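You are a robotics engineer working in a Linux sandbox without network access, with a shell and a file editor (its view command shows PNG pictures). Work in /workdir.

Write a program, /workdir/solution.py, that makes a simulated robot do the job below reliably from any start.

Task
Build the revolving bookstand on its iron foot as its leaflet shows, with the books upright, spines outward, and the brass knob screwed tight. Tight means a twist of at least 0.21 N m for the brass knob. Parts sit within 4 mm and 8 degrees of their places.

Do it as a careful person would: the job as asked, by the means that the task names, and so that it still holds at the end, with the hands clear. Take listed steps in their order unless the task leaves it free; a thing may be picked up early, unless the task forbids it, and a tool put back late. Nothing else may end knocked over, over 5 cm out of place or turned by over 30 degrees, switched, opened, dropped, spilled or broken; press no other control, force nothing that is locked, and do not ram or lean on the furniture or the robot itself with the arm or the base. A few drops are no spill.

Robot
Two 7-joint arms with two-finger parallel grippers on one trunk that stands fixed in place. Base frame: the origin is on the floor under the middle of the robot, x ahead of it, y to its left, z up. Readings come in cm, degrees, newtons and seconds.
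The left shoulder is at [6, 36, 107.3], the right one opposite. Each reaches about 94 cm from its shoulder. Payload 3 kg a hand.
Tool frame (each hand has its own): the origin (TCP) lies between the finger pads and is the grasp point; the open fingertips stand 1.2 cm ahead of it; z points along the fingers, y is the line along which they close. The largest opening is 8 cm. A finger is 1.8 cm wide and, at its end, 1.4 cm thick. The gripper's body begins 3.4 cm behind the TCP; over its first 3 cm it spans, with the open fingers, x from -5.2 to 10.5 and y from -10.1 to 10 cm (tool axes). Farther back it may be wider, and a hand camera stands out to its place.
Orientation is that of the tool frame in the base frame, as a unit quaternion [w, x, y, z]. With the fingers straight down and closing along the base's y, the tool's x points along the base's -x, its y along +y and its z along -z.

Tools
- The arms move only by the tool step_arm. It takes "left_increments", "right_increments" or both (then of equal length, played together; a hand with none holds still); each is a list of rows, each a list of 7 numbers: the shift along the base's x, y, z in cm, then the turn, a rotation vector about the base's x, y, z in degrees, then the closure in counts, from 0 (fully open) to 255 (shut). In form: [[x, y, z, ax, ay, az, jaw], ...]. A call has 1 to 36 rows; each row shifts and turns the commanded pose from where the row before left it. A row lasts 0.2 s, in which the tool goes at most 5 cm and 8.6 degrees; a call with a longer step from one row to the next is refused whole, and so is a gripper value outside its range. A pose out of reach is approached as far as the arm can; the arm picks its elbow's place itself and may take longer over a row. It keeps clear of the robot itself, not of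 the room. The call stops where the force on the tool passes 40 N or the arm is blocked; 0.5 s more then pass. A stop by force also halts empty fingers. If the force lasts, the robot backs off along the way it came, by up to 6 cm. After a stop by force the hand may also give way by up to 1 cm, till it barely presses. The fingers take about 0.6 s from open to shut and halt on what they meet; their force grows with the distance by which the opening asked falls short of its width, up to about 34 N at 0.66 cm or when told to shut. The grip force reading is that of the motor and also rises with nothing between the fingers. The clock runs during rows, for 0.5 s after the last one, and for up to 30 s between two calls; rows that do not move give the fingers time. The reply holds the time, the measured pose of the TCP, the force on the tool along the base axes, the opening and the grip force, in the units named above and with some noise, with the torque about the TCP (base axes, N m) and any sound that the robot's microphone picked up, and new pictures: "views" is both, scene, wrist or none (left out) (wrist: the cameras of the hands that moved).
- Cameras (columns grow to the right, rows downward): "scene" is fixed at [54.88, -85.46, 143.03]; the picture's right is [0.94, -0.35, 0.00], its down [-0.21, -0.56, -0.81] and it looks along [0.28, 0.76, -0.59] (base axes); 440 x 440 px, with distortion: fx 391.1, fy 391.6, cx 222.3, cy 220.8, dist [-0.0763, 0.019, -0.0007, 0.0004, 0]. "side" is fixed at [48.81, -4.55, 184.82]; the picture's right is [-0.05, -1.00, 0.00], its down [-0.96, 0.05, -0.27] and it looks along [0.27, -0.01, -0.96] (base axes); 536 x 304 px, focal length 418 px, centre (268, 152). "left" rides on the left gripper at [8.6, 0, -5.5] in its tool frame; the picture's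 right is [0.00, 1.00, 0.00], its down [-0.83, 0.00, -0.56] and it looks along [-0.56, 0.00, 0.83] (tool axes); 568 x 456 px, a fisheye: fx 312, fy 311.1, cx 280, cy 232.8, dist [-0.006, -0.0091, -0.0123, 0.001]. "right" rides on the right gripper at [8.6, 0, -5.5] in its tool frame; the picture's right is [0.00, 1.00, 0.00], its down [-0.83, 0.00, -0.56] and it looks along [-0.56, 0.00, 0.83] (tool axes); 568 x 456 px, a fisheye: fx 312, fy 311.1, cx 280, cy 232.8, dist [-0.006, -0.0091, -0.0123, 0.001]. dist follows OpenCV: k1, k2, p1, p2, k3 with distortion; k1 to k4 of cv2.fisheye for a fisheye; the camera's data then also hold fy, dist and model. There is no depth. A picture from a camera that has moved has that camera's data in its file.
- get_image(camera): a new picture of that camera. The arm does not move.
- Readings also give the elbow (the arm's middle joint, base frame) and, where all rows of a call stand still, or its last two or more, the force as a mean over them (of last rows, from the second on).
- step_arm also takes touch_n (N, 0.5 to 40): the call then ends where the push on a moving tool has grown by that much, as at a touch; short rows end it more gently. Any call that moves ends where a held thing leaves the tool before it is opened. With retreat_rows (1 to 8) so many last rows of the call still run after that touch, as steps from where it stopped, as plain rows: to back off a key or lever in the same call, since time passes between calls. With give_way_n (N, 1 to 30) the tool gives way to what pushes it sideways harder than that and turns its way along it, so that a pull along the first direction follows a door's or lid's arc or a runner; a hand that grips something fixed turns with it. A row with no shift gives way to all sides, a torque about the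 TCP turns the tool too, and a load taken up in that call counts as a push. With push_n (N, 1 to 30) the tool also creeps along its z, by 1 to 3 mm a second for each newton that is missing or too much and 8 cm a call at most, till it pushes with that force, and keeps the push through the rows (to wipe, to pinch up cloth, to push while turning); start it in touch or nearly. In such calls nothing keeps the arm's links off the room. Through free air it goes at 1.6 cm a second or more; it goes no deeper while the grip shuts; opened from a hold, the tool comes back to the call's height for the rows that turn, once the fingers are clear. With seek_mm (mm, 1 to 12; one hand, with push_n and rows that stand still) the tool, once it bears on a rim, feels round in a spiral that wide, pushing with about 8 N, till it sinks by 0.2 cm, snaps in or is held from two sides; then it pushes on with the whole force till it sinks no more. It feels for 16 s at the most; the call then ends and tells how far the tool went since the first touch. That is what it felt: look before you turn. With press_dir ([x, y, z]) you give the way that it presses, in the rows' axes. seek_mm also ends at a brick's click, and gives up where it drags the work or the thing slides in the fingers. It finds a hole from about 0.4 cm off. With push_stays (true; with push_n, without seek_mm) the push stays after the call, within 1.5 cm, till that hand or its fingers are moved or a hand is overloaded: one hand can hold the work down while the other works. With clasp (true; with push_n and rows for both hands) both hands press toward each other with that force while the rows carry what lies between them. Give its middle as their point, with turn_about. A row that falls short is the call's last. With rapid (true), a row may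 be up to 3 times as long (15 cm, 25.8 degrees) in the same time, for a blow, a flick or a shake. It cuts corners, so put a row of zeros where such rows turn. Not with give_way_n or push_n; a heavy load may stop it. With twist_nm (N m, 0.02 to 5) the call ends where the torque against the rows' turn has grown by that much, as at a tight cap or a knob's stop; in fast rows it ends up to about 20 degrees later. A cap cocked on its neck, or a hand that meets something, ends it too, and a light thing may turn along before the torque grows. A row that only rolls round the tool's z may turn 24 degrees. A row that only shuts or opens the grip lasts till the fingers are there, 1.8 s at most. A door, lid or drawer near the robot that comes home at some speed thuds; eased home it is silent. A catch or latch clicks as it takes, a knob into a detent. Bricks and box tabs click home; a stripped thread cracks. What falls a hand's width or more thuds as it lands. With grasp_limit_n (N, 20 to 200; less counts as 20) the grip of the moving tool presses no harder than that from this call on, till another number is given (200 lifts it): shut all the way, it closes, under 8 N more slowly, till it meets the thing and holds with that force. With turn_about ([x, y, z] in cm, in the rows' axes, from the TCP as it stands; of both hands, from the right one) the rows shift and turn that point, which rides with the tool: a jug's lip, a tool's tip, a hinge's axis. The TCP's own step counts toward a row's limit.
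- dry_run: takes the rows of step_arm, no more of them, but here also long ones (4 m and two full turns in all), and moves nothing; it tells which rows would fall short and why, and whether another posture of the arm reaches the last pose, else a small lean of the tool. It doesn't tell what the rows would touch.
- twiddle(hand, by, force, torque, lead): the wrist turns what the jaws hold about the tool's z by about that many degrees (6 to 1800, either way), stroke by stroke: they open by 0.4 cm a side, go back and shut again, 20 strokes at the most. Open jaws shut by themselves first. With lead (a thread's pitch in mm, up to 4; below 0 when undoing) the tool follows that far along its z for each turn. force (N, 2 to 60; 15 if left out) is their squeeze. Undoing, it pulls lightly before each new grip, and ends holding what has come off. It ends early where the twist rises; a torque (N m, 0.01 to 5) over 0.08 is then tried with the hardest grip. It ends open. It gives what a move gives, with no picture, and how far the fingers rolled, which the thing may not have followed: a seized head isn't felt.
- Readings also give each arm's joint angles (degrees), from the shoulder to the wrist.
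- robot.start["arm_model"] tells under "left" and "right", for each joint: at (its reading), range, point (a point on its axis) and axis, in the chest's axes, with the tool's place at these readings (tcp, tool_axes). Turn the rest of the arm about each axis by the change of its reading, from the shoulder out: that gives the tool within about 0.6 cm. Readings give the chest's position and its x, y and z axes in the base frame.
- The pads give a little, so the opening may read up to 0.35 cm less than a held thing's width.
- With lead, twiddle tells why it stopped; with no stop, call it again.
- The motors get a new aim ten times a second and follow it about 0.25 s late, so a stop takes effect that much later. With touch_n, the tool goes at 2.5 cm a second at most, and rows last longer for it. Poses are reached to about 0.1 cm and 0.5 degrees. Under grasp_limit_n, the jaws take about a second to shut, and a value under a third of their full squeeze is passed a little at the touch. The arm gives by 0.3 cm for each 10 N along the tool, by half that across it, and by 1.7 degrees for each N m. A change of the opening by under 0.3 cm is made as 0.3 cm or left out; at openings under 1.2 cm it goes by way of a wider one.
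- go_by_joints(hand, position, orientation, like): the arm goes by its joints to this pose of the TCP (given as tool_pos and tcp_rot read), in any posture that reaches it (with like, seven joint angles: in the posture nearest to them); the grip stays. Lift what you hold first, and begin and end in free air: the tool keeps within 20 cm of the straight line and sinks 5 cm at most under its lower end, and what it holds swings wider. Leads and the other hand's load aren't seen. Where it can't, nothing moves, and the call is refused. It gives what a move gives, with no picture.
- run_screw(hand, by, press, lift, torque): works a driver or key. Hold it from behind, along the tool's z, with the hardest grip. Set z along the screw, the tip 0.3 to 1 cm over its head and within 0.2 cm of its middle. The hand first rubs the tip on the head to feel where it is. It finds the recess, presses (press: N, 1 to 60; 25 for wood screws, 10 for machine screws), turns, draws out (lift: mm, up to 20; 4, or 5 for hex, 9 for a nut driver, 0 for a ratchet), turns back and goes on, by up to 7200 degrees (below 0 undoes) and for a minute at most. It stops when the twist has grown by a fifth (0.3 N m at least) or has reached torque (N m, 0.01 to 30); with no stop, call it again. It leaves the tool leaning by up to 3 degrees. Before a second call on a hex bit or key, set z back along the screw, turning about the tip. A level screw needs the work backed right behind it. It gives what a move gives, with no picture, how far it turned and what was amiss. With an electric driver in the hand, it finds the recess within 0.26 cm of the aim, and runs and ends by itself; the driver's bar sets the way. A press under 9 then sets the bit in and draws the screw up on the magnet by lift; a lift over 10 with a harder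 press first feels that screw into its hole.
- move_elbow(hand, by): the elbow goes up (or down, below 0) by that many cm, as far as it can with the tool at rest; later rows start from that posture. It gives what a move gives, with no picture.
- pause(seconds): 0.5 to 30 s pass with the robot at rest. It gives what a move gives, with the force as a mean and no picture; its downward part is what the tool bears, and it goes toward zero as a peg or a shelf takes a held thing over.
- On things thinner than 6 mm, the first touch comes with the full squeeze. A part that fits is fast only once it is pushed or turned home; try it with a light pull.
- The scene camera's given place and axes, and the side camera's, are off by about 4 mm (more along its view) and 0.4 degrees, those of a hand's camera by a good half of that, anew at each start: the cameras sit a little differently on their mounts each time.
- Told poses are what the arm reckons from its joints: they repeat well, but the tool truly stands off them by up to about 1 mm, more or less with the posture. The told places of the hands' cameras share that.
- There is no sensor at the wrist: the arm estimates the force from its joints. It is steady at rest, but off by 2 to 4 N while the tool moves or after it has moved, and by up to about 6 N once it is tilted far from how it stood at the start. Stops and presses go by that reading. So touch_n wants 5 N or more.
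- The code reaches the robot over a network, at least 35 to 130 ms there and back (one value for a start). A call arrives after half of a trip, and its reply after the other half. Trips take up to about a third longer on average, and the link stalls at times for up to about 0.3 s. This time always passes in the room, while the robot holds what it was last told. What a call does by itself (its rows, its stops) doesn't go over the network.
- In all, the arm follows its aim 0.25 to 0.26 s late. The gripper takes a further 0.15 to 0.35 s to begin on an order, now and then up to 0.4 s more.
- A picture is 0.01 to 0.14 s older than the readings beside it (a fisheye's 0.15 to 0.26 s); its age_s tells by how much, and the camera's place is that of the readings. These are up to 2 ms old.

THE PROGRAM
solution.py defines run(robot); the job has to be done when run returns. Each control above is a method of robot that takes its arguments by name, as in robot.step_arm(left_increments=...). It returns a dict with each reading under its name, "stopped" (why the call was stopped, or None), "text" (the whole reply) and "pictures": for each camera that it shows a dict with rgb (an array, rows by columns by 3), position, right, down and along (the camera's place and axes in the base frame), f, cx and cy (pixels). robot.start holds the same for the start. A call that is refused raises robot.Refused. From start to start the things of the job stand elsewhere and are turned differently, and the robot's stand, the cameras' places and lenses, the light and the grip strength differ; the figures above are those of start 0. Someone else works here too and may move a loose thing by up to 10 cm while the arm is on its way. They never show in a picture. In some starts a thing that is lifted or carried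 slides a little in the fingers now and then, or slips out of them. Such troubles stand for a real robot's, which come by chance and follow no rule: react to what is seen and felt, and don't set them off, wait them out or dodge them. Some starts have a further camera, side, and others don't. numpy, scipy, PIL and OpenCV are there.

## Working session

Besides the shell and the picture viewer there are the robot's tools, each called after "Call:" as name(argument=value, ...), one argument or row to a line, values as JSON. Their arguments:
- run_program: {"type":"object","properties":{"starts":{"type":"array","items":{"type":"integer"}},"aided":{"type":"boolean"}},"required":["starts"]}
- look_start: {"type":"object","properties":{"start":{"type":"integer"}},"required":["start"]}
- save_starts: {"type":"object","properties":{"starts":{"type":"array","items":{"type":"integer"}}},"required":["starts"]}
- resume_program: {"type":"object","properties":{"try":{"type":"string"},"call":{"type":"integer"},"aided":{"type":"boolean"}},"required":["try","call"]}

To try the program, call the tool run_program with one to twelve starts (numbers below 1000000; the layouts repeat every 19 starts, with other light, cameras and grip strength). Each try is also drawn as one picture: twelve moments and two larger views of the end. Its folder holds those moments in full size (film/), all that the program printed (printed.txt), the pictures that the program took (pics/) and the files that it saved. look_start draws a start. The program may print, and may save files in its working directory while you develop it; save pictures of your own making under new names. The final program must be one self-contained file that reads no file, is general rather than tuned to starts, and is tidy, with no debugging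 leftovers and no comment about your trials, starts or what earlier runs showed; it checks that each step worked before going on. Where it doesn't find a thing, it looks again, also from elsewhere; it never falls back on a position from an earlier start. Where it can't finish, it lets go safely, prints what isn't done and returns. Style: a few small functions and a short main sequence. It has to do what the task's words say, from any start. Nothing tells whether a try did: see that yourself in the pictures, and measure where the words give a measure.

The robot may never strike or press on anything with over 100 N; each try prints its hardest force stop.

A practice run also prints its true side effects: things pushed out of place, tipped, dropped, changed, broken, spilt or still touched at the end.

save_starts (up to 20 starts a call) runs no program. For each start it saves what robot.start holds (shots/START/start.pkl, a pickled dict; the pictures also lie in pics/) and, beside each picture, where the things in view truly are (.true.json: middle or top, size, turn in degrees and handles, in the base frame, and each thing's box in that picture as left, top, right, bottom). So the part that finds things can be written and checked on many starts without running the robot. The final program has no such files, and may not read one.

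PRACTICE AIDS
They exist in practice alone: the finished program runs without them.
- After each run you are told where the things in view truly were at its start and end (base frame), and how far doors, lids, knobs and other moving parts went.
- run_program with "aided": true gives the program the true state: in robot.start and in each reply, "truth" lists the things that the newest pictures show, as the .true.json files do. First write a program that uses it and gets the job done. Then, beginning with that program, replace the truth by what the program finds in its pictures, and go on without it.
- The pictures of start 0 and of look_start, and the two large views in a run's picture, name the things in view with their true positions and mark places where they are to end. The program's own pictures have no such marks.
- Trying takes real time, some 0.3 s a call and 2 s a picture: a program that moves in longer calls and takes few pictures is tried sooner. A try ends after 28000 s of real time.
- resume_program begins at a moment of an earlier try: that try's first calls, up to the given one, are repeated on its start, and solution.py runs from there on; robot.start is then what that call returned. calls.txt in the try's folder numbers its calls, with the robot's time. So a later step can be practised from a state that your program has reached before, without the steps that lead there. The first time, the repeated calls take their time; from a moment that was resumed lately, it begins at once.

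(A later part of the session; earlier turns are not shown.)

```bash
cd /workdir && cat src/g_plan.py
```

```text
# ---------------------------------------------------------------- planning

# A way to hold a part: the point between the pads, whether they close along its x rather than its y, its
# width there, the hand's leans relative to it, what speaks against it, and whether it serves to put the part
# in its place. The fingers may also come down at a slant to the part, which swings about the pivot as they shut.
Hold = collections.namedtuple("Hold", "point crosswise width leans cost final slants pivot", defaults=(False, (0,), 0))
SLIGHT, ANY = range(-30, 31, 15), range(-180, 180, 15)
HOLDS = {
    "foot": [Hold((0, 0, 3.7), False, 1.2, SLIGHT, 0, True)],
    "shelf": [Hold((0, 0, 11.55), False, 1.76, SLIGHT, 0, True), Hold((0, 0, 8.5), False, 3, ANY, 3)],
    "top": [Hold((0, 0, 2.4), False, 4, SLIGHT, 0, True)],
    "knob": [Hold((0, 0, 1.35), False, 3, [0], 0, True), Hold((0, 0, 1.1), False, 3, ANY, 1)],
    "divider": [Hold((0, 0, 9.4), False, 0.8, SLIGHT, 0, True, (0, -6.5, 6.5))]
    + [Hold((x, 0, z), not x, 0.8 if x else 5.6, ANY, 1) for x in (0, 2.2) for z in (4.75, 8.6)],
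    "post": [Hold((0, 0, 9), False, 1.2, ANY, 0, True)]
    + [Hold((0, 0, z), False, 1.2, ANY, (12 - z) / 4, z > 7, (0, -22, 22, -45, 45), z) for z in (7.8, 6.4, 4.8, 2)],
    "book": [Hold((2.45, 0, 7), False, 3, [0], 0, True), Hold((0, 0, 6.4), False, 3, SLIGHT, 0.5)]
    + [Hold((x, 0, z), not x, 3 if x else 5.5, ANY, 1) for x in (-1.7, 0, 1.7) for z in (1.1, 3.8, 6.5)],
}
GAP, TIPS, LIFT, BACKED = 1.3, 0.6, 2.1, shift(z=-3.5)
Grasps = collections.namedtuple("Grasps", "poses widths approaches spreads costs final")
Goal = collections.namedtuple("Goal", "poses entry relief costs place barred", defaults=(0, None, ()))
Plan = collections.namedtuple("Plan", "cost part arm grasp width approach spread pose goal")
Drag = collections.namedtuple("Drag", "part arm touch poses")


@functools.cache
def hand_cloud(opening):
    boxes = hand_boxes(opening)
    return np.float32(np.vstack([box_points(*box, spacing) for box, spacing in zip(boxes, [0.9, 1, 0.9, 2, 2] + [0.6] * 6)]))


@functools.cache
def grasps_of(kind):
    """The hand's poses in the part's frame."""
    shape, found = SHAPES[kind], []
    for hold in HOLDS[kind]:
        for yaw, lean, slant in itertools.product((0, 180)[:1 + (kind == "book" or hold.point[0] > 0)], hold.leans, hold.slants):
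            grasp = hand_pose(*hold.point, yaw + 90 * hold.crosswise, lean)
            approach = shift(z=hold.pivot) @ turn(x=slant) @ shift(z=-hold.pivot) @ grasp
            spread = round(hold.width + 2 * abs(approach[1, 3]) + abs(slant) / 14, 1)
            if not inside(carry_points(inverse(grasp), shape.sparse), hand_boxes(hold.width + GAP)[:5], 0.3).any():
                found.append((grasp, hold.width, approach, spread, hold.cost + spread - hold.width, hold.final))
    return Grasps(*map(np.array, zip(*found)))


@functools.lru_cache(100)
def heights_of(shape, pose):
    """The height of the bench with this one shape on it."""
    points = carry_points(np.reshape(pose, (4, 4)), shape.cloud)
    heights = np.float32(np.where(GRID[..., 0] > TABLE_BACK, BASKET, TABLE))
    np.maximum.at(heights, cells_of(points), np.float32(points[:, 2]))
    return heights


def disc(radius):
    return cv2.getStructuringElement(cv2.MORPH_ELLIPSE, (2 * round(radius / CELL) + 1,) * 2)


class Relief:
    """The height of the bench and of all that is on it, widened by a margin."""

    def __init__(self, parts, margin):
        heights = np.max([heights_of(part.shape, tuple(part.pose.flat)) for part in [*parts, Part("table", np.eye(4))]], 0)
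        self.widened = functools.cache(lambda extra: cv2.dilate(heights, disc(margin + extra)))
        self.heights = self.widened(0)

    def clearance(self, poses, cloud, extra=0):
        gaps, heights = [np.zeros(0)], self.widened(extra)
        for first in range(0, len(poses), 100):
            points = carry_points(np.float32(poses[first:first + 100]), cloud)
            gaps.append((points[..., 2] - heights[cells_of(points)]).min(1))
        return np.concatenate(gaps)

    def under_wrist(self, arm, hands):
        points = arm.wrist_points(hands)
        return (points[..., 2] - self.widened(3.5)[cells_of(points)]).min(-1)


def lifts(hands, width, relief):
    """How far the hands, open round a part of that width, have to be raised to clear the relief."""
    return np.maximum(0.13 - relief.clearance(hands, hand_cloud(width + GAP)), 0)


def rate(arms, goal, grasps, wanted):
    """For each arm, pose of the goal and wanted grasp, how awkward that is (inf: impossible)."""
    hands = goal.poses[:, None] @ grasps.poses
    lean, skew = 180 - tilt_of(hands), np.abs(hands[..., 2, 1])
    costs = grasps.costs + lean / 15 + 8 * skew
    fine = (lean < 62) & (skew < np.where(np.isclose(grasps.approaches[:, 2, 1], 0), 0.55, 0.15)) & wanted
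    if goal.place:
        fine &= grasps.final
    if goal.entry[:2].any():
        outward = unit(hands[..., :2, 0]) @ unit(goal.entry[:2])
        fine, costs = fine & (outward > 0.3), costs + 3 * (1 - outward)
    reached = np.array([fine & (arm not in goal.barred) for arm in arms])
    for arm, these in zip(arms, reached):
        for before, after in ((np.eye(4), np.eye(4)), (np.eye(4), BACKED), (shift(*goal.entry), np.eye(4))):
            these[these] = arm.reaches(before @ hands[these] @ after)
        these[these] = goal.relief.under_wrist(arm, hands[these]) > 0
    for width in set(grasps.widths):
        these = reached.any(0) & (grasps.widths == width)
        lift = lifts(hands[these], width, goal.relief)
        reserve = 0.05 if goal.place else np.abs(hands[these][:, 2, :3]) @ (0.9, 0, 1.22) - 0.2
        costs[these] += np.where(lift <= reserve, 1.5 * lift, np.inf)
        these &= np.isfinite(costs)
        costs[these] += 3 * (goal.relief.clearance(hands[these], hand_cloud(width + GAP)[::4], 1) < -3)
        if goal.entry[:2].any():
            costs[these] += np.where(goal.relief.clearance(shift(*goal.entry) @ hands[these], hand_cloud(width)) > 0.5, 0, np.inf)
    costs = np.where(reached, costs, np.inf)
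    for arm, its_costs, these in zip(arms, costs, np.isfinite(costs)):
        its_costs[these] += arm.strain(hands[these])
    return costs


def options(arms, kind, goal, grasps, wanted=True):
    """Rates the goal's poses and those that make no difference. Returns the best costs and which of the latter they are for."""
    poses = goal.poses[:, None] @ symmetries(kind)
    costs = rate(arms, goal._replace(poses=poses.reshape(-1, 4, 4)), grasps, wanted).reshape(len(arms), *poses.shape[:2], len(grasps.poses))
    return costs.min(2) + np.reshape(goal.costs, (-1, 1)), costs.argmin(2)


def ways_to_take(arms, kind, poses, relief, wanted=True):
    grasps = grasps_of(kind)
    return options(arms, kind, Goal(poses, UP, relief), grasps._replace(poses=grasps.approaches, widths=grasps.spreads), wanted)


def plan_move(arms, part, relief, goals, stations, luck):
    """The first hop of the cheapest way to bring the part to one of the goals, if need be by
    putting it down at stations and taking it anew. luck varies the choice."""
    grasps = grasps_of(part.kind)
    taking, first_variants = ways_to_take(arms, part.kind, part.pose[None], relief)
    wanted = np.isfinite(taking).any((0, 1))
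    targets = [(goal, pose) for goal in goals + stations for pose in goal.poses]
    count = sum(len(goal.poses) for goal in goals)
    if not wanted.any() or not count:
        return None
    wanted |= bool(stations) & (grasps.spreads == grasps.widths)
    leaving, variants = map(np.hstack, zip(*(options(arms, part.kind, goal, grasps, wanted) for goal in goals + stations)))
    costs = leaving.copy()
    costs[:, count:] = np.inf
    for _ in range(3):
        onward = (leaving[:, count:] + costs.min(1, keepdims=True)).min((0, 2), keepdims=True)
        costs[:, count:] = leaving[:, count:] + onward + 10
    costs += taking + luck(taking.shape) + luck((len(targets), 1))
    if not np.isfinite(costs).any():
        return None
    arm, target, grasp = np.unravel_index(costs.argmin(), costs.shape)
    (goal, pose), turns = targets[target], symmetries(part.kind)
    part.pose = part.pose @ turns[first_variants[arm, 0, grasp]]
    return Plan(costs.min(), part, arms[arm], *(column[grasp] for column in grasps[:4]), pose @ turns[variants[arm, target, grasp]], goal)


def touches(part, relief):
    """Poses of the shut hand with its tips on top of the part and all else clear; the most central and upright first."""
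    own, middle = Relief([part], CELL), part.middle()
    spots = carry_points(part.pose, np.maximum(np.abs(part.shape.inner) - (0.8, 0.8, 0), 0) * np.sign(part.shape.inner))[:, :2]
    spots = spots[np.unique(np.round((spots - middle[:2]) / 1.3), axis=0, return_index=True)[1]]
    hands = np.array([hand_pose(0, 0, 0, yaw, lean) for yaw in range(0, 360, 15) for lean in (0, -10, 10, -20, 20, -30, 30, -45, 45)])
    hands[:, :3, 3] = -1.22 * hands[:, :3, 2] + 0.9 * np.sign(hands[:, 2:3, 0].round(2)) * hands[:, :3, 0]
    hands = np.vstack([shift(*spot, own.heights[cells_of(spot)]) @ hands for spot in spots])
    hands = hands[relief.clearance(hands, hand_cloud(TIPS)) > 0.3]
    hands = hands[own.clearance(hands, hand_cloud(TIPS)) > -0.25]
    return hands[np.argsort(length(hands[:, :2, 3] - middle[:2]) - tilt_of(hands) / 20)]


def plan_drag(arms, part, relief, floor, luck):
    """A way to slide the part, under the fingertips, to where it is easier to take. It has to keep clear of the floor's relief."""
    ways = [sign * unit(part.pose[:2, 2]) for sign in (1, -1)] if part.kind == "post" else ROUND[::2]
    moves = [(way * span, yaw) for way in ways for span in (3, 6, 9, 13) for yaw in ((0, -45, 45) if part.shape.period else (0,))]
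    centred, shares = shift(*-part.middle()) @ part.pose, np.linspace(0, 1, 11)
    paths = np.array([[shift(*part.middle()) @ shift(*share * move) @ turn(z=share ** 2 * yaw) @ centred for share in shares] for move, yaw in moves])
    gaps = floor.clearance(paths.reshape(-1, 4, 4), part.shape.sparse).reshape(len(paths), -1)
    ends = np.r_[part.pose[None], paths[:, -1]]
    middles = (ends @ shift(z=part.shape.height / 2))[:, :3, 3]
    free = np.r_[True, (gaps[:, 1:].min(1) > min(gaps[0, 0], 0) - 0.1) & (gaps[:, 4:].min(1) > -0.2) & (middles[1:, 0] > min(61, middles[0, 0]))]
    room = CELL * ndimage.distance_transform_edt(relief.heights < MAT + 4)[cells_of(middles)]
    worth = np.where(free, 0.2 * np.minimum(room, 11) - 0.3 * np.maximum(middles[:, 0] - 78, 0) - 0.06 * length(middles - middles[0]), -np.inf)
    costs = ways_to_take(arms, part.kind, ends[free], relief)[0]
    worth[free] += np.log1p(200 * np.exp(-costs / 2).sum((0, 2))) * (relief.clearance(ends[free], part.shape.sparse) > -0.2)
    worth, hands = worth[1:] - worth[0] + 0.2 * luck(len(paths)), touches(part, relief)
    for path in paths[np.argsort(-worth)[:np.sum(worth > 0.2)]]:
        for arm in sorted(arms, key=lambda arm: -arm.sign * middles[0, 1]):
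            fine = inverse(part.pose) @ hands
            for pose in path[::-1]:
                fine = fine[arm.reaches(pose @ fine) & (relief.under_wrist(arm, pose @ fine) > 0)]
                fine = fine[relief.clearance(pose @ fine, hand_cloud(TIPS)) > 0.3]
            if len(fine):
                return Drag(part, arm, fine[min(int(luck(1)[0]), len(fine) - 1)], inverse(part.pose) @ path)
    return None


def heights_over(arm, poses, cloud, relief):
    """A path's heights: one hump that clears the relief, with ramps to either side."""
    gaps = np.minimum(relief.clearance(poses, cloud), relief.under_wrist(arm, poses))
    needs = ndimage.maximum_filter1d(poses[:, 2, 3] - gaps + LIFT, 5, mode="nearest")
    needs[[0, -1]] = np.maximum(needs, poses[:, 2, 3])[[0, -1]]
    hump = np.minimum(np.maximum.accumulate(needs), np.maximum.accumulate(needs[::-1])[::-1])
    return (hump - 2 * np.abs(np.subtract(*np.indices((len(hump),) * 2)))).max(1)


def risk_of(middles):
    """How bad it would be if a load fell anywhere along this path: the worse the higher it is, and the nearer the table's edge."""
    x, _, z = middles.T
    return np.sum((z - z.min() + 3) * (0.04 + 0.4 * np.exp((55 - x) / 3.5))) + 0.2 * z.max()


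def plan_route(arm, end, relief):
    """Poses that take the hand and its load from above where they are to above end."""
    start, cloud = arm.aim, hand_cloud(round(arm.opening, 1))
    straight = arm.between(start, end, 1)
    middle, routes = straight[(len(straight) - 1) // 2], []
    vias = [hand_pose(*middle[:3, 3], yaw_of(middle @ FINGERS_DOWN) + more) for more in (0, -30, 30)]
    if arm.load:
        cloud = np.float32(np.r_[cloud, carry_points(arm.hold, arm.load.shape.sparse)])
        vias += [shift(*(start - end)[:2, 3] * share + (x, y)) @ middle
                 for share in (-0.3, 0, 0.3) for x in range(-12, 13, 4) for y in (-8, 0, 8)]
    for path in [[start, end]] + [[start, via, end] for via in vias]:
        poses = arm.drawn_in(np.vstack([start[None]] + [arm.between(one, other, 1.2) for one, other in zip(path, path[1:])]))
        heights = heights_over(arm, poses, cloud, relief)
        poses[:, 2, 3] = heights if arm.load else np.maximum(heights, poses[:, 2, 3])
        cost = 0.1 * len(poses) + 0.5 * len(path) + 10 * np.sqrt(np.sum(~arm.reaches(poses, -0.5)))
        if arm.load:
            cost += risk_of((poses @ inverse(arm.pose) @ shift(*arm.load.middle()))[:, :3, 3])
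        routes.append((cost, poses))
    poses = arm.drawn_in(min(routes, key=lambda route: route[0])[1])
    return poses[0], np.r_[poses[2:-1:2 if arm.load else 3], poses[-1:]]
```

```bash
cd /workdir && cat src/i_hands.py
```

```text
# ---------------------------------------------------------------- handling

TAKEN = (0.1, 0.03, 0.003, 0.3, 1, 0.5)
HELD = (0.02, 0.03, 0.003, 0.3, 1, 0.5)
SWUNG = (0.3, 0.05, 0.3, 2, 5, 2)
ROCKING = (0.1, 0.1, 0.1, 3, 3, 2)
SLIDES = np.array([shift(z=-down) for down in (0, *np.arange(0.2, 2.1, 0.1))])

# A shelf that is pushed askew has to be let back at this stride: if it drops, it throws the posts out.
EASY = 0.1

# A book's front corner goes past its neighbour's spine first, and then keeps close to it to miss the post.
WAY_IN = [(4.8, -0.4, 13), (3, -0.4, 13), (3, 0.05, 13), (2.9, 0.2, 0), (2.3, 0.2, 0), (1.2, 0, 0), (0, 0, 0)]


def pick(bench, plan):
    """Take hold of the part, after a last look. Tells whether it was still as the plan had it."""
    arm, part, before, colour = plan.arm, plan.part, plan.part.pose, plan.part.colour
    lift = lifts(part.pose @ plan.approach[None], plan.spread, bench.relief([part]))[0]
    arm.grip(plan.spread + GAP)
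    bench.travel(arm, shift(z=lift) @ part.pose @ plan.approach @ BACKED)
    view = bench.confirm(arm, part)
    if part.kind == "book":
        read_book(part, [view], bench.parts)
        name_colours(bench.all("book"))
    hand = shift(z=lift) @ part.pose @ plan.approach
    if part.colour != colour or not part.is_at(before, 1, 10) or lifts(hand[None], plan.spread, bench.relief([part], 0)) > 0.2:
        return False
    arm.move(hand @ BACKED, hand, touch_n=8)
    if length(arm.pose[:3, 3] - hand[:3, 3]) > 0.45:
        raise Trouble(f"the fingers met something on their way to the {part}")
    arm.grip(0)
    if not -0.5 < arm.opening - plan.width < 0.3:
        bench.ghosts.append(Part(part.kind, part.pose))
        raise Trouble(f"the fingers missed the {part}")
    part.pose = part.pose @ plan.approach @ inverse(plan.grasp)
    look_at_grip(bench, arm, part)
    arm.load, arm.hold, arm.source = part, inverse(arm.pose) @ part.pose, part.pose
    return True


def drag(bench, plan):
    """Press the fingertips lightly on a part that is hemmed in, and slide it out."""
    arm, part, before = plan.arm, plan.part, plan.part.pose
    arm.grip(TIPS)
    bench.travel(arm, part.pose @ plan.touch @ BACKED)
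    bench.confirm(arm, part)
    if part.is_at(before, 0.7, 7):
        hands = part.pose @ plan.poses @ plan.touch
        arm.go(hands[0] @ BACKED, shift(z=0.4) @ hands[0], touch_n=8)
        arm.move(shift(z=-0.3) @ hands[0], stride=EASY, touch_n=6)
        hands = shift(z=min(arm.pose[2, 3] - hands[0, 2, 3] - 0.08, 0.2)) @ hands
        arm.move(hands[0], stride=EASY)
        arm.go(hands, stride=0.4, pace=3, touch_n=12)
        arm.go(shift(z=0.8) @ arm.aim, shift(z=0.8) @ arm.aim @ BACKED, stride=0.8)
        part.pose, bench.surveyed = part.pose @ plan.poses[-1], False


def look_at_grip(bench, arm, part):
    """Find out how the fingers have taken the part, which they have drawn to their middle."""
    hold = inverse(arm.pose) @ part.pose
    hold[1, 3] -= carry_points(inverse(arm.pose), part.middle()[None])[0, 1]
    guesses = [arm.pose @ shift(x, y) @ hold for x in (0, -0.15, 0.15, -0.3, 0.3, -0.5, 0.5) for y in (0, -0.12, 0.12)]
    refit(part, guesses, [arm.view()], bench.parts, TAKEN, arm.pose)


def look_at_load(bench, arm):
    """Find out how the load sits in the fingers: it may have slid, and swung as it did."""
    view, part, swung = arm.view(), arm.load, arm.load.twin()
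    refit(part, SLIDES @ part.pose, [view], bench.parts, HELD, arm.pose, 0.1)
    if part.support < 0.55:
        guesses = np.vstack([SLIDES[::2] @ arm.pose @ shift(x) @ turn(y=swing) @ arm.hold for x in (0, -0.3, 0.3) for swing in (0, -6, 6)])
        refit(swung, guesses, [view], [other for other in bench.parts if other is not part], SWUNG, arm.pose)
        if swung.support > part.support + 0.1:
            part.pose, part.support = swung.pose, swung.support
    arm.hold = inverse(arm.pose) @ part.pose
    return view


def carry(bench, arm, pose):
    """Lift the load clear, and take it to the pose."""
    arm.go(nudged(arm.aim, np.r_[LIFT * (arm.load.pose[:3, 2] if tilt_of(arm.load.pose) < 15 else UP), 0, 0, 0]), stride=1)
    look_at_load(bench, arm)
    bench.travel(arm, pose @ inverse(arm.hold))


def release(arm, gap=GAP):
    """Open the fingers a little and back off."""
    width, arm.load = arm.opening, None
    arm.grip(width + gap)
    arm.go(arm.aim @ BACKED, stride=1.5)


def set_down(bench, arm, pose):
    """Lower the load, which hangs just above the pose, till it rests, and let go."""
    part = arm.load
    look_at_load(bench, arm)
    hand = pose @ inverse(arm.hold)
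    hand = shift(z=min(lifts(hand[None], round(arm.opening, 1), bench.relief([part], 0))[0], 1.4)) @ hand
    arm.move(shift(z=0.4) @ hand, touch_n=8)
    arm.move(shift(z=-0.1) @ hand, stride=0.3, touch_n=8)
    release(arm)
    part.pose = pose
    bench.confirm(arm, part)


def steer(arm, pose):
    """Bring the load's lower end to the pose, as closely as the sticking joints allow."""
    arm.aim = arm.pose
    arm.move(pose @ inverse(arm.hold), touch_n=8)
    for _ in range(3):
        error = (pose - arm.load.pose)[:2, 3]
        if length(error) > 0.03 and not arm.stopped:
            arm.move(shift(*0.6 * error) @ arm.aim)


def sight(bench, arm, base):
    """Look at the load and at what it goes on in one picture, so that the camera's errors cancel."""
    view = look_at_load(bench, arm)
    if arm.load.support < POSSIBLE:
        raise Trouble(f"the {arm.load} has shifted in the fingers")
    if base.kind == "shelf" and bench.follow_stand([view]) < SURE:
        if bench.follow_stand([view], bench.landmark().pose @ turn(z=-12) @ spins(3, 25)) < LIKELY:
            raise Trouble("the stand isn't where it was")


def height_over(bench, arm, base, seat):
    """How far the load stands above its seat. The shelf rocks if the load bears on it."""
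    rocked, view = Part(base.kind, base.pose), arm.view()
    if arm.load.kind in ("divider", "post"):
        fit([rocked], [view], [part for part in bench.parts if part is not base], ROCKING)
    return (inverse(rocked.pose @ seat) @ arm.load.pose)[2, 3], view


def insert(bench, arm, place, seat):
    """Lower the load into its seat, which is given in the frame of the part below. After a miss, look
    again and try a little to the side. A divider that tips the shelf has met the outer end of its slot.
    A load that twice meets the rim at the same wrong height is nearer to the camera than was thought, or farther."""
    part, base = arm.load, bench.base(place)
    sight(bench, arm, base)
    arm.go(base.pose @ seat @ shift(z=place.entry[2] - 0.4) @ inverse(arm.hold), touch_n=8)
    height, inward = np.inf, np.zeros(2)
    for offset in np.r_[SPIRAL[:1], SPIRAL[:11]] * (0.04 if part.kind in ("divider", "post") else 0.08):
        sight(bench, arm, base)
        if part.kind == "top":
            arm.move(base.pose @ seat @ shift(z=place.depth + 0.5) @ inverse(arm.hold), touch_n=6)
        steer(arm, shift(*offset + inward) @ base.pose @ seat @ shift(z=place.depth + 0.15))
        home, before = shift(z=-place.depth - 0.05) @ arm.aim, height
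        for stride in (0.2, EASY):
            arm.move(home, stride=stride, touch_n=6)
            height, view = height_over(bench, arm, base, seat)
            if height < 0.3 or (part.kind == "knob" and height < place.depth - 0.2):
                return
            if height > place.depth - 0.25:
                break
        if part.kind == "divider":
            inward += unit((base.pose - part.pose)[:2, 3]) * (0.08 if height < 0.7 else -0.4 * length(inward))
        if abs(height - before) < 0.1 and 0.2 < abs(height - place.depth) < 0.45 and part.kind != "top":
            ray = part.pose[:3, 3] - view.eye
            part.pose = shift(*ray / ray[2] * (place.depth - height)) @ part.pose
            arm.hold = inverse(arm.pose) @ part.pose
        arm.move(shift(z=(base.pose @ seat)[2, 3] + place.depth + 0.5 - part.pose[2, 3]) @ arm.aim, stride=EASY)
    raise Trouble(f"the {part} doesn't go into its place")


def slide_in(bench, arm, place, seat):
    """Slide the held book into its bay as far as there is room for the fingers."""
    shelf, corner = bench.one("shelf"), shift(-2.73, 1.48)
    way = seat @ np.array([corner @ shift(x, y, place.entry[2]) @ turn(z=yaw) for x, y, yaw in WAY_IN]) @ inverse(corner)
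    for _ in range(3):
        sight(bench, arm, shelf)
        steer(arm, shelf.pose @ way[0])
        hands = shelf.pose @ way @ inverse(arm.hold)
        if arm.move(hands[1:], stride=0.3, pace=2.5, touch_n=8):
            return arm.move(shift(z=0.12 - place.entry[2]) @ hands[-1], stride=EASY)
        arm.move(hands[0], stride=EASY, pace=1)
    raise Trouble(f"the {arm.load} doesn't go into its bay")


def push_home(bench, book, place):
    """Push a book that sticks out of its bay in by the spine, with the fingers shut."""
    shelf = bench.one("shelf")
    out = (inverse(shelf.pose @ place.pose) @ book.pose)[0, 3]
    for lean in (15, 10, 5):
        tip = hand_pose(3.68 + lean / 60, 0, 5.5, 180, lean)
        hands = shelf.pose @ place.pose @ np.array([shift(x) @ tip for x in (0, out + 0.9)])
        arms = [arm for arm in bench.arms if arm.reaches(hands, 0.5).all()]
        if arms:
            break
    else:
        raise Trouble(f"the {book} is out of reach")
    arm = min(arms, key=lambda arm: length(arm.aim[:3, 3] - hands[0, :3, 3]))
    arm.grip(TIPS)
    bench.travel(arm, shelf.pose @ place.pose @ shift(out + 0.9) @ tip)
    arm.move(shelf.pose @ place.pose @ tip, stride=0.25, touch_n=12)
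    arm.move(nudged(arm.aim, np.r_[0.6 * (shelf.pose @ place.pose)[:3, 0], 0, 0, 0]), stride=EASY)
    arm.go(*(shelf.pose @ place.pose @ shift(out + 0.9, 0, lift) @ tip for lift in (0, 4)), stride=1.5)
    bench.check(arm, book, place)


def steady_stand(bench, arm):
    """Put a fingertip against the top plate's edge, near a corner, so that the stand can't turn with the knob."""
    hands = bench.one("top").pose @ QUARTERS @ shift(-7.7, -6, 0.6) @ turn(z=20) @ hand_pose(-1.5, -4.5, 0, 0, 45)
    hand = hands[np.argmin(arm.sign * hands[:, 1, 2])]
    arm.grip(8)
    bench.travel(arm, hand @ shift(z=-10), alone=False)
    arm.go(hand @ shift(z=-1.5), touch_n=7)
    arm.move(hand, stride=0.2, touch_n=7)


def screw_on(bench, arm, place):
    """Start the held knob on its thread, unless it is on it already, and run it down till it is tight."""
    knob, shelf, helper = arm.load, bench.one("shelf"), next(other for other in bench.arms if other is not arm)
    if not knob.is_at(shelf.pose @ place.pose, 0.6, 8):
        hands = shelf.pose @ place.pose @ shift(*place.entry) @ spins(15) @ inverse(arm.hold)
        wound = max(hands, key=lambda hand: arm.coordinates(hand)[5] + 999 * arm.reaches(hand))
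        carry(bench, arm, wound @ arm.hold)
        insert(bench, arm, place, place.pose @ turn(z=yaw_of(inverse(shelf.pose) @ knob.pose)))
        arm.move([arm.aim @ turn(z=angle) for angle in (100, 200, 290)], push_n=4, twist_nm=0.3)
    arm.load = None
    steady_stand(bench, helper)
    for _ in range(4):
        arm.read(bench.robot.twiddle(hand=arm.side, by=1080, lead=1.25, torque=0.28))
        bench.tight = "rose to the torque" in (arm.stopped or "")
        if bench.tight:
            break
    arm.aim, knob.pose = arm.pose, shelf.pose @ place.pose
    release(arm)
    helper.go(helper.aim @ shift(z=-10), stride=1)
    bench.surveyed = False
```

```bash
cd /workdir && cat src/j_job.py
```

```text
# ---------------------------------------------------------------- the job

def room_for(site, places=()):
    """Stand-ins for the finished stand, its shelf at the site, and for the way into these books' places."""
    return [Part("stand", site), *(Part("mouth", site @ place.pose @ shift(6.9, 0.2)) for place in places)]


def in_the_way(part, sites, places=()):
    """At which sites the part would be in the way of the stand, or of the books that go to these places."""
    points = carry_points(inverse(sites) @ part.pose, part.shape.sparse)
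    if part.kind == "shelf":
        return (length(points[..., :2]) < 6.7).any(-1)
    blocks = (np.abs(points[..., :2]) < 8.4).all(-1)
    for mouth in room_for(np.eye(4), places)[1:]:
        blocks |= inside(carry_points(inverse(mouth.pose), points), mouth.shape.cores)
    return blocks.any(-1)


def serves(arm, sites, place, reserve=0.7):
    """At which sites the arm can slide a book into this place and push it home."""
    hands = np.array([hand_pose(9.6, 0.7, 7.3, 193), hand_pose(9.6, 0, 11, 180), hand_pose(6.8, 0, 5.5, 180, 5)])
    return arm.reaches(sites[:, None] @ place.pose @ hands, reserve).all(1)


def places_up_to(colour):
    return BOOK_PLACES[:[place.colour for place in BOOK_PLACES].index(colour) + 2]


def on_its_side(colour, poses, sites):
    """Whether a book needn't pass the stand to get to its bay."""
    return (poses - sites)[..., 1, 3] * (sites @ QUARTERS[COLOURS.index(colour)])[..., 1, 0] > 0


def detours(bench, sites):
    """For each site, how many books would have to be put down on their way to the stand."""
    count = np.zeros(len(sites))
    for book in bench.all("book"):
        earlier = places_up_to(book.colour)[:-2]
        count += np.maximum(1.5 * ~on_its_side(book.colour, book.pose, sites), 0.7 * in_the_way(book, sites, earlier))
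    return count


def choose_site(bench):
    """Where the shelf is to be: with every bay in reach of the arm on its side, every slot in reach of
    the arm next to the dividers, and the least to be moved for it."""
    foot, mat = bench.one("foot"), bench.one("mat")
    spots = [foot.pose[:2, 3], *itertools.product(np.arange(66, 70, 0.5), range(-4, 5))]
    sites = np.vstack([shift(*spot, MAT + 2) @ spins(1.5) for spot in spots])
    for place in BOOK_PLACES:
        reserves = 0.9 + 0.5 * (sites[:, :2, 3] != spots[0]).any(1, keepdims=True)
        sites = sites[np.where((sites @ place.pose)[:, 1, 0] > 0, *(serves(arm, sites, place, reserves) for arm in bench.arms))]
    moved, fitter = length(sites[:, :2, 3] - spots[0]), bench.arms[int(bench.one("divider").pose[1, 3] < 0)]
    costs = 12 * (moved > 0) + 0.2 * moved + 5 * np.maximum(68.5 - sites[:, 0, 3], 0) + 6 * detours(bench, sites)
    costs += 100 * ((np.abs(sites[:, 1, 3]) > 5) | (sites[:, 0, 3] < mat.pose[0, 3] - 10))
    costs += sum(20 * ~fitter.reaches(sites @ place.pose @ hand_pose(1.2, 0, 11, 180), 1.2) for place in STEPS[1])
    for part in bench.all("knob", "top", "shelf", "divider rack", "post rack"):
        costs += {"knob": 5, "top": 15, "shelf": 30}.get(part.kind, 100) * in_the_way(part, sites, BOOK_PLACES)
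    return sites[costs.argmin()]


def free_spots(bench, part, reserved, foci):
    """Places on the mat with room round them, in easy reach and away from the table's edge: a few near each focus."""
    others = bench.relief([part], 0.25, reserved).heights
    free = (np.abs(others - MAT) < 0.2) & (GRID[..., 0] > 57.5)
    room, spots = np.minimum(CELL * ndimage.distance_transform_edt(free), 6), []
    stretch = np.maximum(np.min([length(GRID - arm.shoulder[:2]) for arm in bench.arms], 0), 74)
    for focus in foci * (5 if bench.setbacks < 1.4 else 10):
        if room.max() > 3:
            worth = np.where(room > 3, room - 0.2 * length(GRID - focus) - 0.7 * stretch, -np.inf)
            spots.append(GRID[np.unravel_index(worth.argmax(), CELLS)])
            room[length(GRID - spots[-1]) < 4] = 0
    return spots


def stations(bench, part, site, places=(), kept_free=(), upright_only=False):
    """A goal of free spots on the mat, clear of the way to these places, with each way the part can rest there."""
    shape, relief, roomy = part.shape, bench.relief([part], 0.75), bench.relief([part], 1)
    sides = [] if part.kind == "post" else [np.eye(4)]
    if part.kind == "post" or (not upright_only and tilt_of(part.pose) > 20):
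        sides += {"book": [turn(x=90), turn(x=-90), turn(y=90), turn(y=-90)], "divider": [turn(x=90)],
                  "post": [turn(x=90)], "knob": [turn(x=90)]}.get(part.kind, [])
    bound_for = site @ QUARTERS[COLOURS.index(part.colour)] @ shift(14) if part.colour else part.pose
    foci = [bound_for[:2, 3], (60, 0), *([part.pose[:2, 3]] if tilt_of(part.pose) < 20 else [(72, 28), (72, -32)])]
    stances = np.array([shape.resting(yaw @ side @ shift(z=-shape.height / 2)) for side in sides for yaw in spins(30)])
    poses = np.vstack([stances[:0]] + [shift(*spot) @ stances for spot in free_spots(bench, part, [*room_for(site, places), *kept_free], foci)])
    poses = poses[roomy.clearance(poses, shape.sparse) > -0.15]
    poses = poses[[not in_the_way(Part(part.kind, pose), site, places) for pose in poses]]
    costs = 0.15 * length(poses[:, :2, 3] - foci[0]) + 4 * (bench.relief([part], 2.75).clearance(poses, shape.sparse) < -3)
    return Goal(poses, LIFT * UP, relief, costs)


def waiting_places(bench, site, kept_free, sided, part):
    """Goals out of the way of the work, where the finished stand won't keep the hands from the part.
    A book is to be able to go from there straight to its bay."""
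    places = places_up_to(part.colour) if part.colour else BOOK_PLACES
    goal = stations(bench, part, site, [place for place in places if not bench.occupant(place)], kept_free, True)
    taking = ways_to_take(bench.arms, part.kind, goal.poses, bench.relief([part], 0.75, room_for(site)))[0]
    taking += 9 * ~grasps_of(part.kind).final
    if part.colour:
        taking += 9 * ~np.array([serves(arm, site[None], places[-1], 0.4) for arm in bench.arms])[:, None]
        taking += np.where(on_its_side(part.colour, goal.poses, site), 0, np.inf if sided else 9)[:, None]
    return [goal._replace(costs=goal.costs + taking.min((0, 2)))]


def seats(bench, places, part):
    """Goals for bringing the part to one of the places, the farthest first."""
    base, relief, goals = bench.base(places[0]), bench.relief([part]), []
    for place in places:
        pose, barred = base.pose @ place.pose, []
        if place.kind == "book":
            pose, barred = pose @ STICKING_OUT, [arm for arm in bench.arms if not serves(arm, base.pose[None], place, 0.4)]
        goals.append(Goal(pose[None], np.round(pose[:3, :3] @ place.entry, 1), relief,
                          -0.4 * length((pose - part.pose)[:2, 3]), place, barred))
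    return goals


def covered(bench, part):
    """Whether the shelf hangs over some of the part."""
    if part.kind == "shelf" or not bench.occupant(PLACES[0]):
        return False
    points = carry_points(inverse(bench.one("shelf").pose) @ part.pose, part.shape.sparse)
    return inside(points, np.array([[(0, 0, -2.2), (7.4, 7.4, 2)]])).any()


def best_plan(bench, parts, find_goals, site=None):
    """The best plan for any of the parts. With the stand's site given, it goes by way of stations if it must."""
    for indirect in (False, True)[:1 + (site is not None)]:
        plans = [plan_move(bench.arms, part, bench.relief([part]), find_goals(part), [stations(bench, part, site)] if indirect else [], bench.luck)
                 for part in parts if not covered(bench, part)]
        if any(plans):
            return min(filter(None, plans), key=lambda plan: plan.cost)
    return None


def follow(bench, plan):
    """Take the part to a station or to its place."""
    arm, goal, place = plan.arm, plan.goal, plan.goal.place
    if not place:
        if pick(bench, plan):
            carry(bench, arm, shift(*goal.entry) @ plan.pose)
            set_down(bench, arm, plan.pose)
        return
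    base = bench.base(place)
    seat = inverse(base.pose) @ plan.pose
    if place.kind in ("shelf", "top"):
        bench.travel(arm, shift(z=6) @ plan.pose @ plan.grasp)
        bench.confirm(arm, base)
    if not pick(bench, plan):
        return
    if place.kind == "knob":
        return screw_on(bench, arm, place)
    carry(bench, arm, shift(*goal.entry) @ base.pose @ seat)
    (slide_in if place.kind == "book" else insert)(bench, arm, place, seat)
    release(arm, GAP / 2 if place.kind == "book" else GAP)
    if place.kind in ("divider", "post"):
        return bench.check(arm, plan.part, place)
    plan.part.pose = base.pose @ seat
    bench.confirm(arm, plan.part)


def put_aside(bench, parts, site, kept_free=(), sided=False):
    """Move one of the parts to a free spot, if sided on the side of its bay. Tells whether that could be done."""
    plan = best_plan(bench, parts, functools.partial(waiting_places, bench, site, kept_free, sided), site)
    if plan:
        follow(bench, plan)
    return bool(plan)


def set_free(bench, part, loose, site):
    """Drag a fallen part that can't be taken into the open, or else take a book away from it. Tells whether either could be done."""
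    overhead = [other for other in bench.parts if other.cloud()[:, 2].min() > part.cloud()[:, 2].max()]
    slender = part.kind in ("divider", "post") and tilt_of(part.pose) < 20
    plan = not slender and plan_drag(bench.arms, part, bench.relief([part]), bench.relief([part, *overhead], 0), bench.luck)
    gaps = {book: length(book.middle() - part.middle()) for book in loose if book.kind == "book" and book is not part}
    near = sorted((book for book in gaps if gaps[book] < 14), key=gaps.get)
    clearing = [Part("clearing", shift(*part.middle()))]
    if (not plan or tilt_of(part.pose) < 6) and any(put_aside(bench, [book], site, clearing) for book in near):
        return True
    if plan:
        drag(bench, plan)
    return bool(plan)


def shut_in(bench, parts, site):
    """Those of the parts that the finished stand would keep the hands from."""
    relief = bench.relief([part for part in bench.parts if part.kind not in FIXTURES], 0.25, room_for(site))
    return [part for part in parts if part.kind != "shelf" and length(part.middle() - site[:3, 3]) < 24
            and np.isinf(ways_to_take(bench.arms, part.kind, part.pose[None], relief)[0]).all()]


def advance(bench, places):
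    """Do the next thing that brings a part to one of these places."""
    kind, colour, foot = places[0].kind, places[0].colour, bench.one("foot")
    if kind == "book" and bench.sticking_out(places[0]):
        return push_home(bench, bench.sticking_out(places[0]), places[0])
    site = choose_site(bench) if kind == "shelf" else bench.one("shelf").pose
    placed = bench.placed()
    for place in filter(bench.occupant, PLACES[1:-2]):
        bench.occupant(place).pose = bench.base(place).pose @ place.pose
    loose = [part for part in bench.parts if part.kind not in (*FIXTURES, "foot") and part not in placed]
    for part in loose:
        if not part.shape.period and tilt_of(part.pose) > 6:
            part.pose = levelled(part.pose)
    parts = [part for part in loose if (part.kind, part.colour) == (kind, colour)]
    if not parts:
        raise Trouble(f"can't find a {colour or 'loose'} {kind}")
    strays = [part for part in loose if in_the_way(part, site, places * (kind == "book"))] + shut_in(bench, loose, site)
    if put_aside(bench, [part for part in loose if part in strays and part not in parts], site):
        return
    across = [book for book in bench.all("book") if not on_its_side(book.colour, book.pose, site)]
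    if len(placed) == 1 and put_aside(bench, across, site, sided=True):
        return
    urgent, find_seats = [part for part in parts if part in strays] or parts, functools.partial(seats, bench, places)
    if kind == "shelf" and length((site - foot.pose)[:2, 3]) > 0:
        plan = best_plan(bench, [foot], lambda _: [Goal(shift(z=-2) @ site[None], LIFT * UP, bench.relief([foot]))])
    else:
        foot.pose = shift(z=-2) @ site
        plan = best_plan(bench, urgent, find_seats, site)
    if not plan:
        bench.setbacks += 0.5
        if any(set_free(bench, part, loose, site) for part in dict.fromkeys(strays + urgent)):
            return
        plan = best_plan(bench, [part for part in parts if part not in urgent], find_seats, site)
    if not plan:
        raise Trouble(f"no way to take the {parts[0]} to its place")
    follow(bench, plan)


def let_go(bench):
    """Put back what a hand still holds, and draw both hands clear."""
    for arm in bench.arms:
        try:
            if arm.load:
                arm.move(shift(z=0.5) @ arm.aim, stride=EASY)
                carry(bench, arm, shift(z=LIFT) @ arm.source)
                arm.move(arm.source @ inverse(arm.hold), stride=0.4, touch_n=7)
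        except Trouble:
            if arm.load:
                arm.move(shift(z=MAT - arm.load.cloud()[:, 2].min()) @ arm.aim, touch_n=7)
        arm.load = None
        if arm.jaw == 255 and arm.opening > 0.3:
            arm.grip(arm.opening + GAP)
        if arm.aim[2, 3] < 98:
            arm.move(arm.aim @ shift(z=-0.6), stride=EASY)
            arm.move(arm.aim @ BACKED, stride=1.5)
            arm.move(shift(z=100 - arm.aim[2, 3]) @ arm.aim)


def open_places(bench):
    """The empty places of the first step that isn't done."""
    for step in STEPS:
        places = [place for place in step if not bench.occupant(place)]
        if places:
            return places
    return []


def work(bench):
    """Do the next thing. Everything is looked over after a fall, and before the top plate hides it."""
    if not bench.surveyed or any(arm.heard for arm in bench.arms):
        return bench.survey()
    count, bench.setbacks = len(bench.placed()), bench.setbacks + 0.1
    if count:
        bench.name_bays()
    advance(bench, open_places(bench))
    if len(bench.placed()) > count:
        bench.setbacks, bench.ghosts = 0, []
        bench.surveyed &= len(bench.placed()) != len(PLACES) - 2


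def run(robot):
    bench = Bench(robot)
    for _ in range(300):
        if (bench.tight and bench.surveyed) or bench.setbacks > 12:
            break
        try:
            work(bench)
        except (Trouble, robot.Refused) as trouble:
            print(trouble)
            if isinstance(trouble, Slip):
                bench.parts.remove(trouble.part)
            let_go(bench)
            bench.surveyed, bench.setbacks = False, bench.setbacks + 1
    for arm in bench.arms:
        with contextlib.suppress(Trouble):
            bench.park(arm)
    undone = [f"{place.colour or ''} {place.kind}".strip() for place in PLACES if not bench.occupant(place)]
    print("Not in place: " + ", ".join(undone) if undone else "Done.")
```

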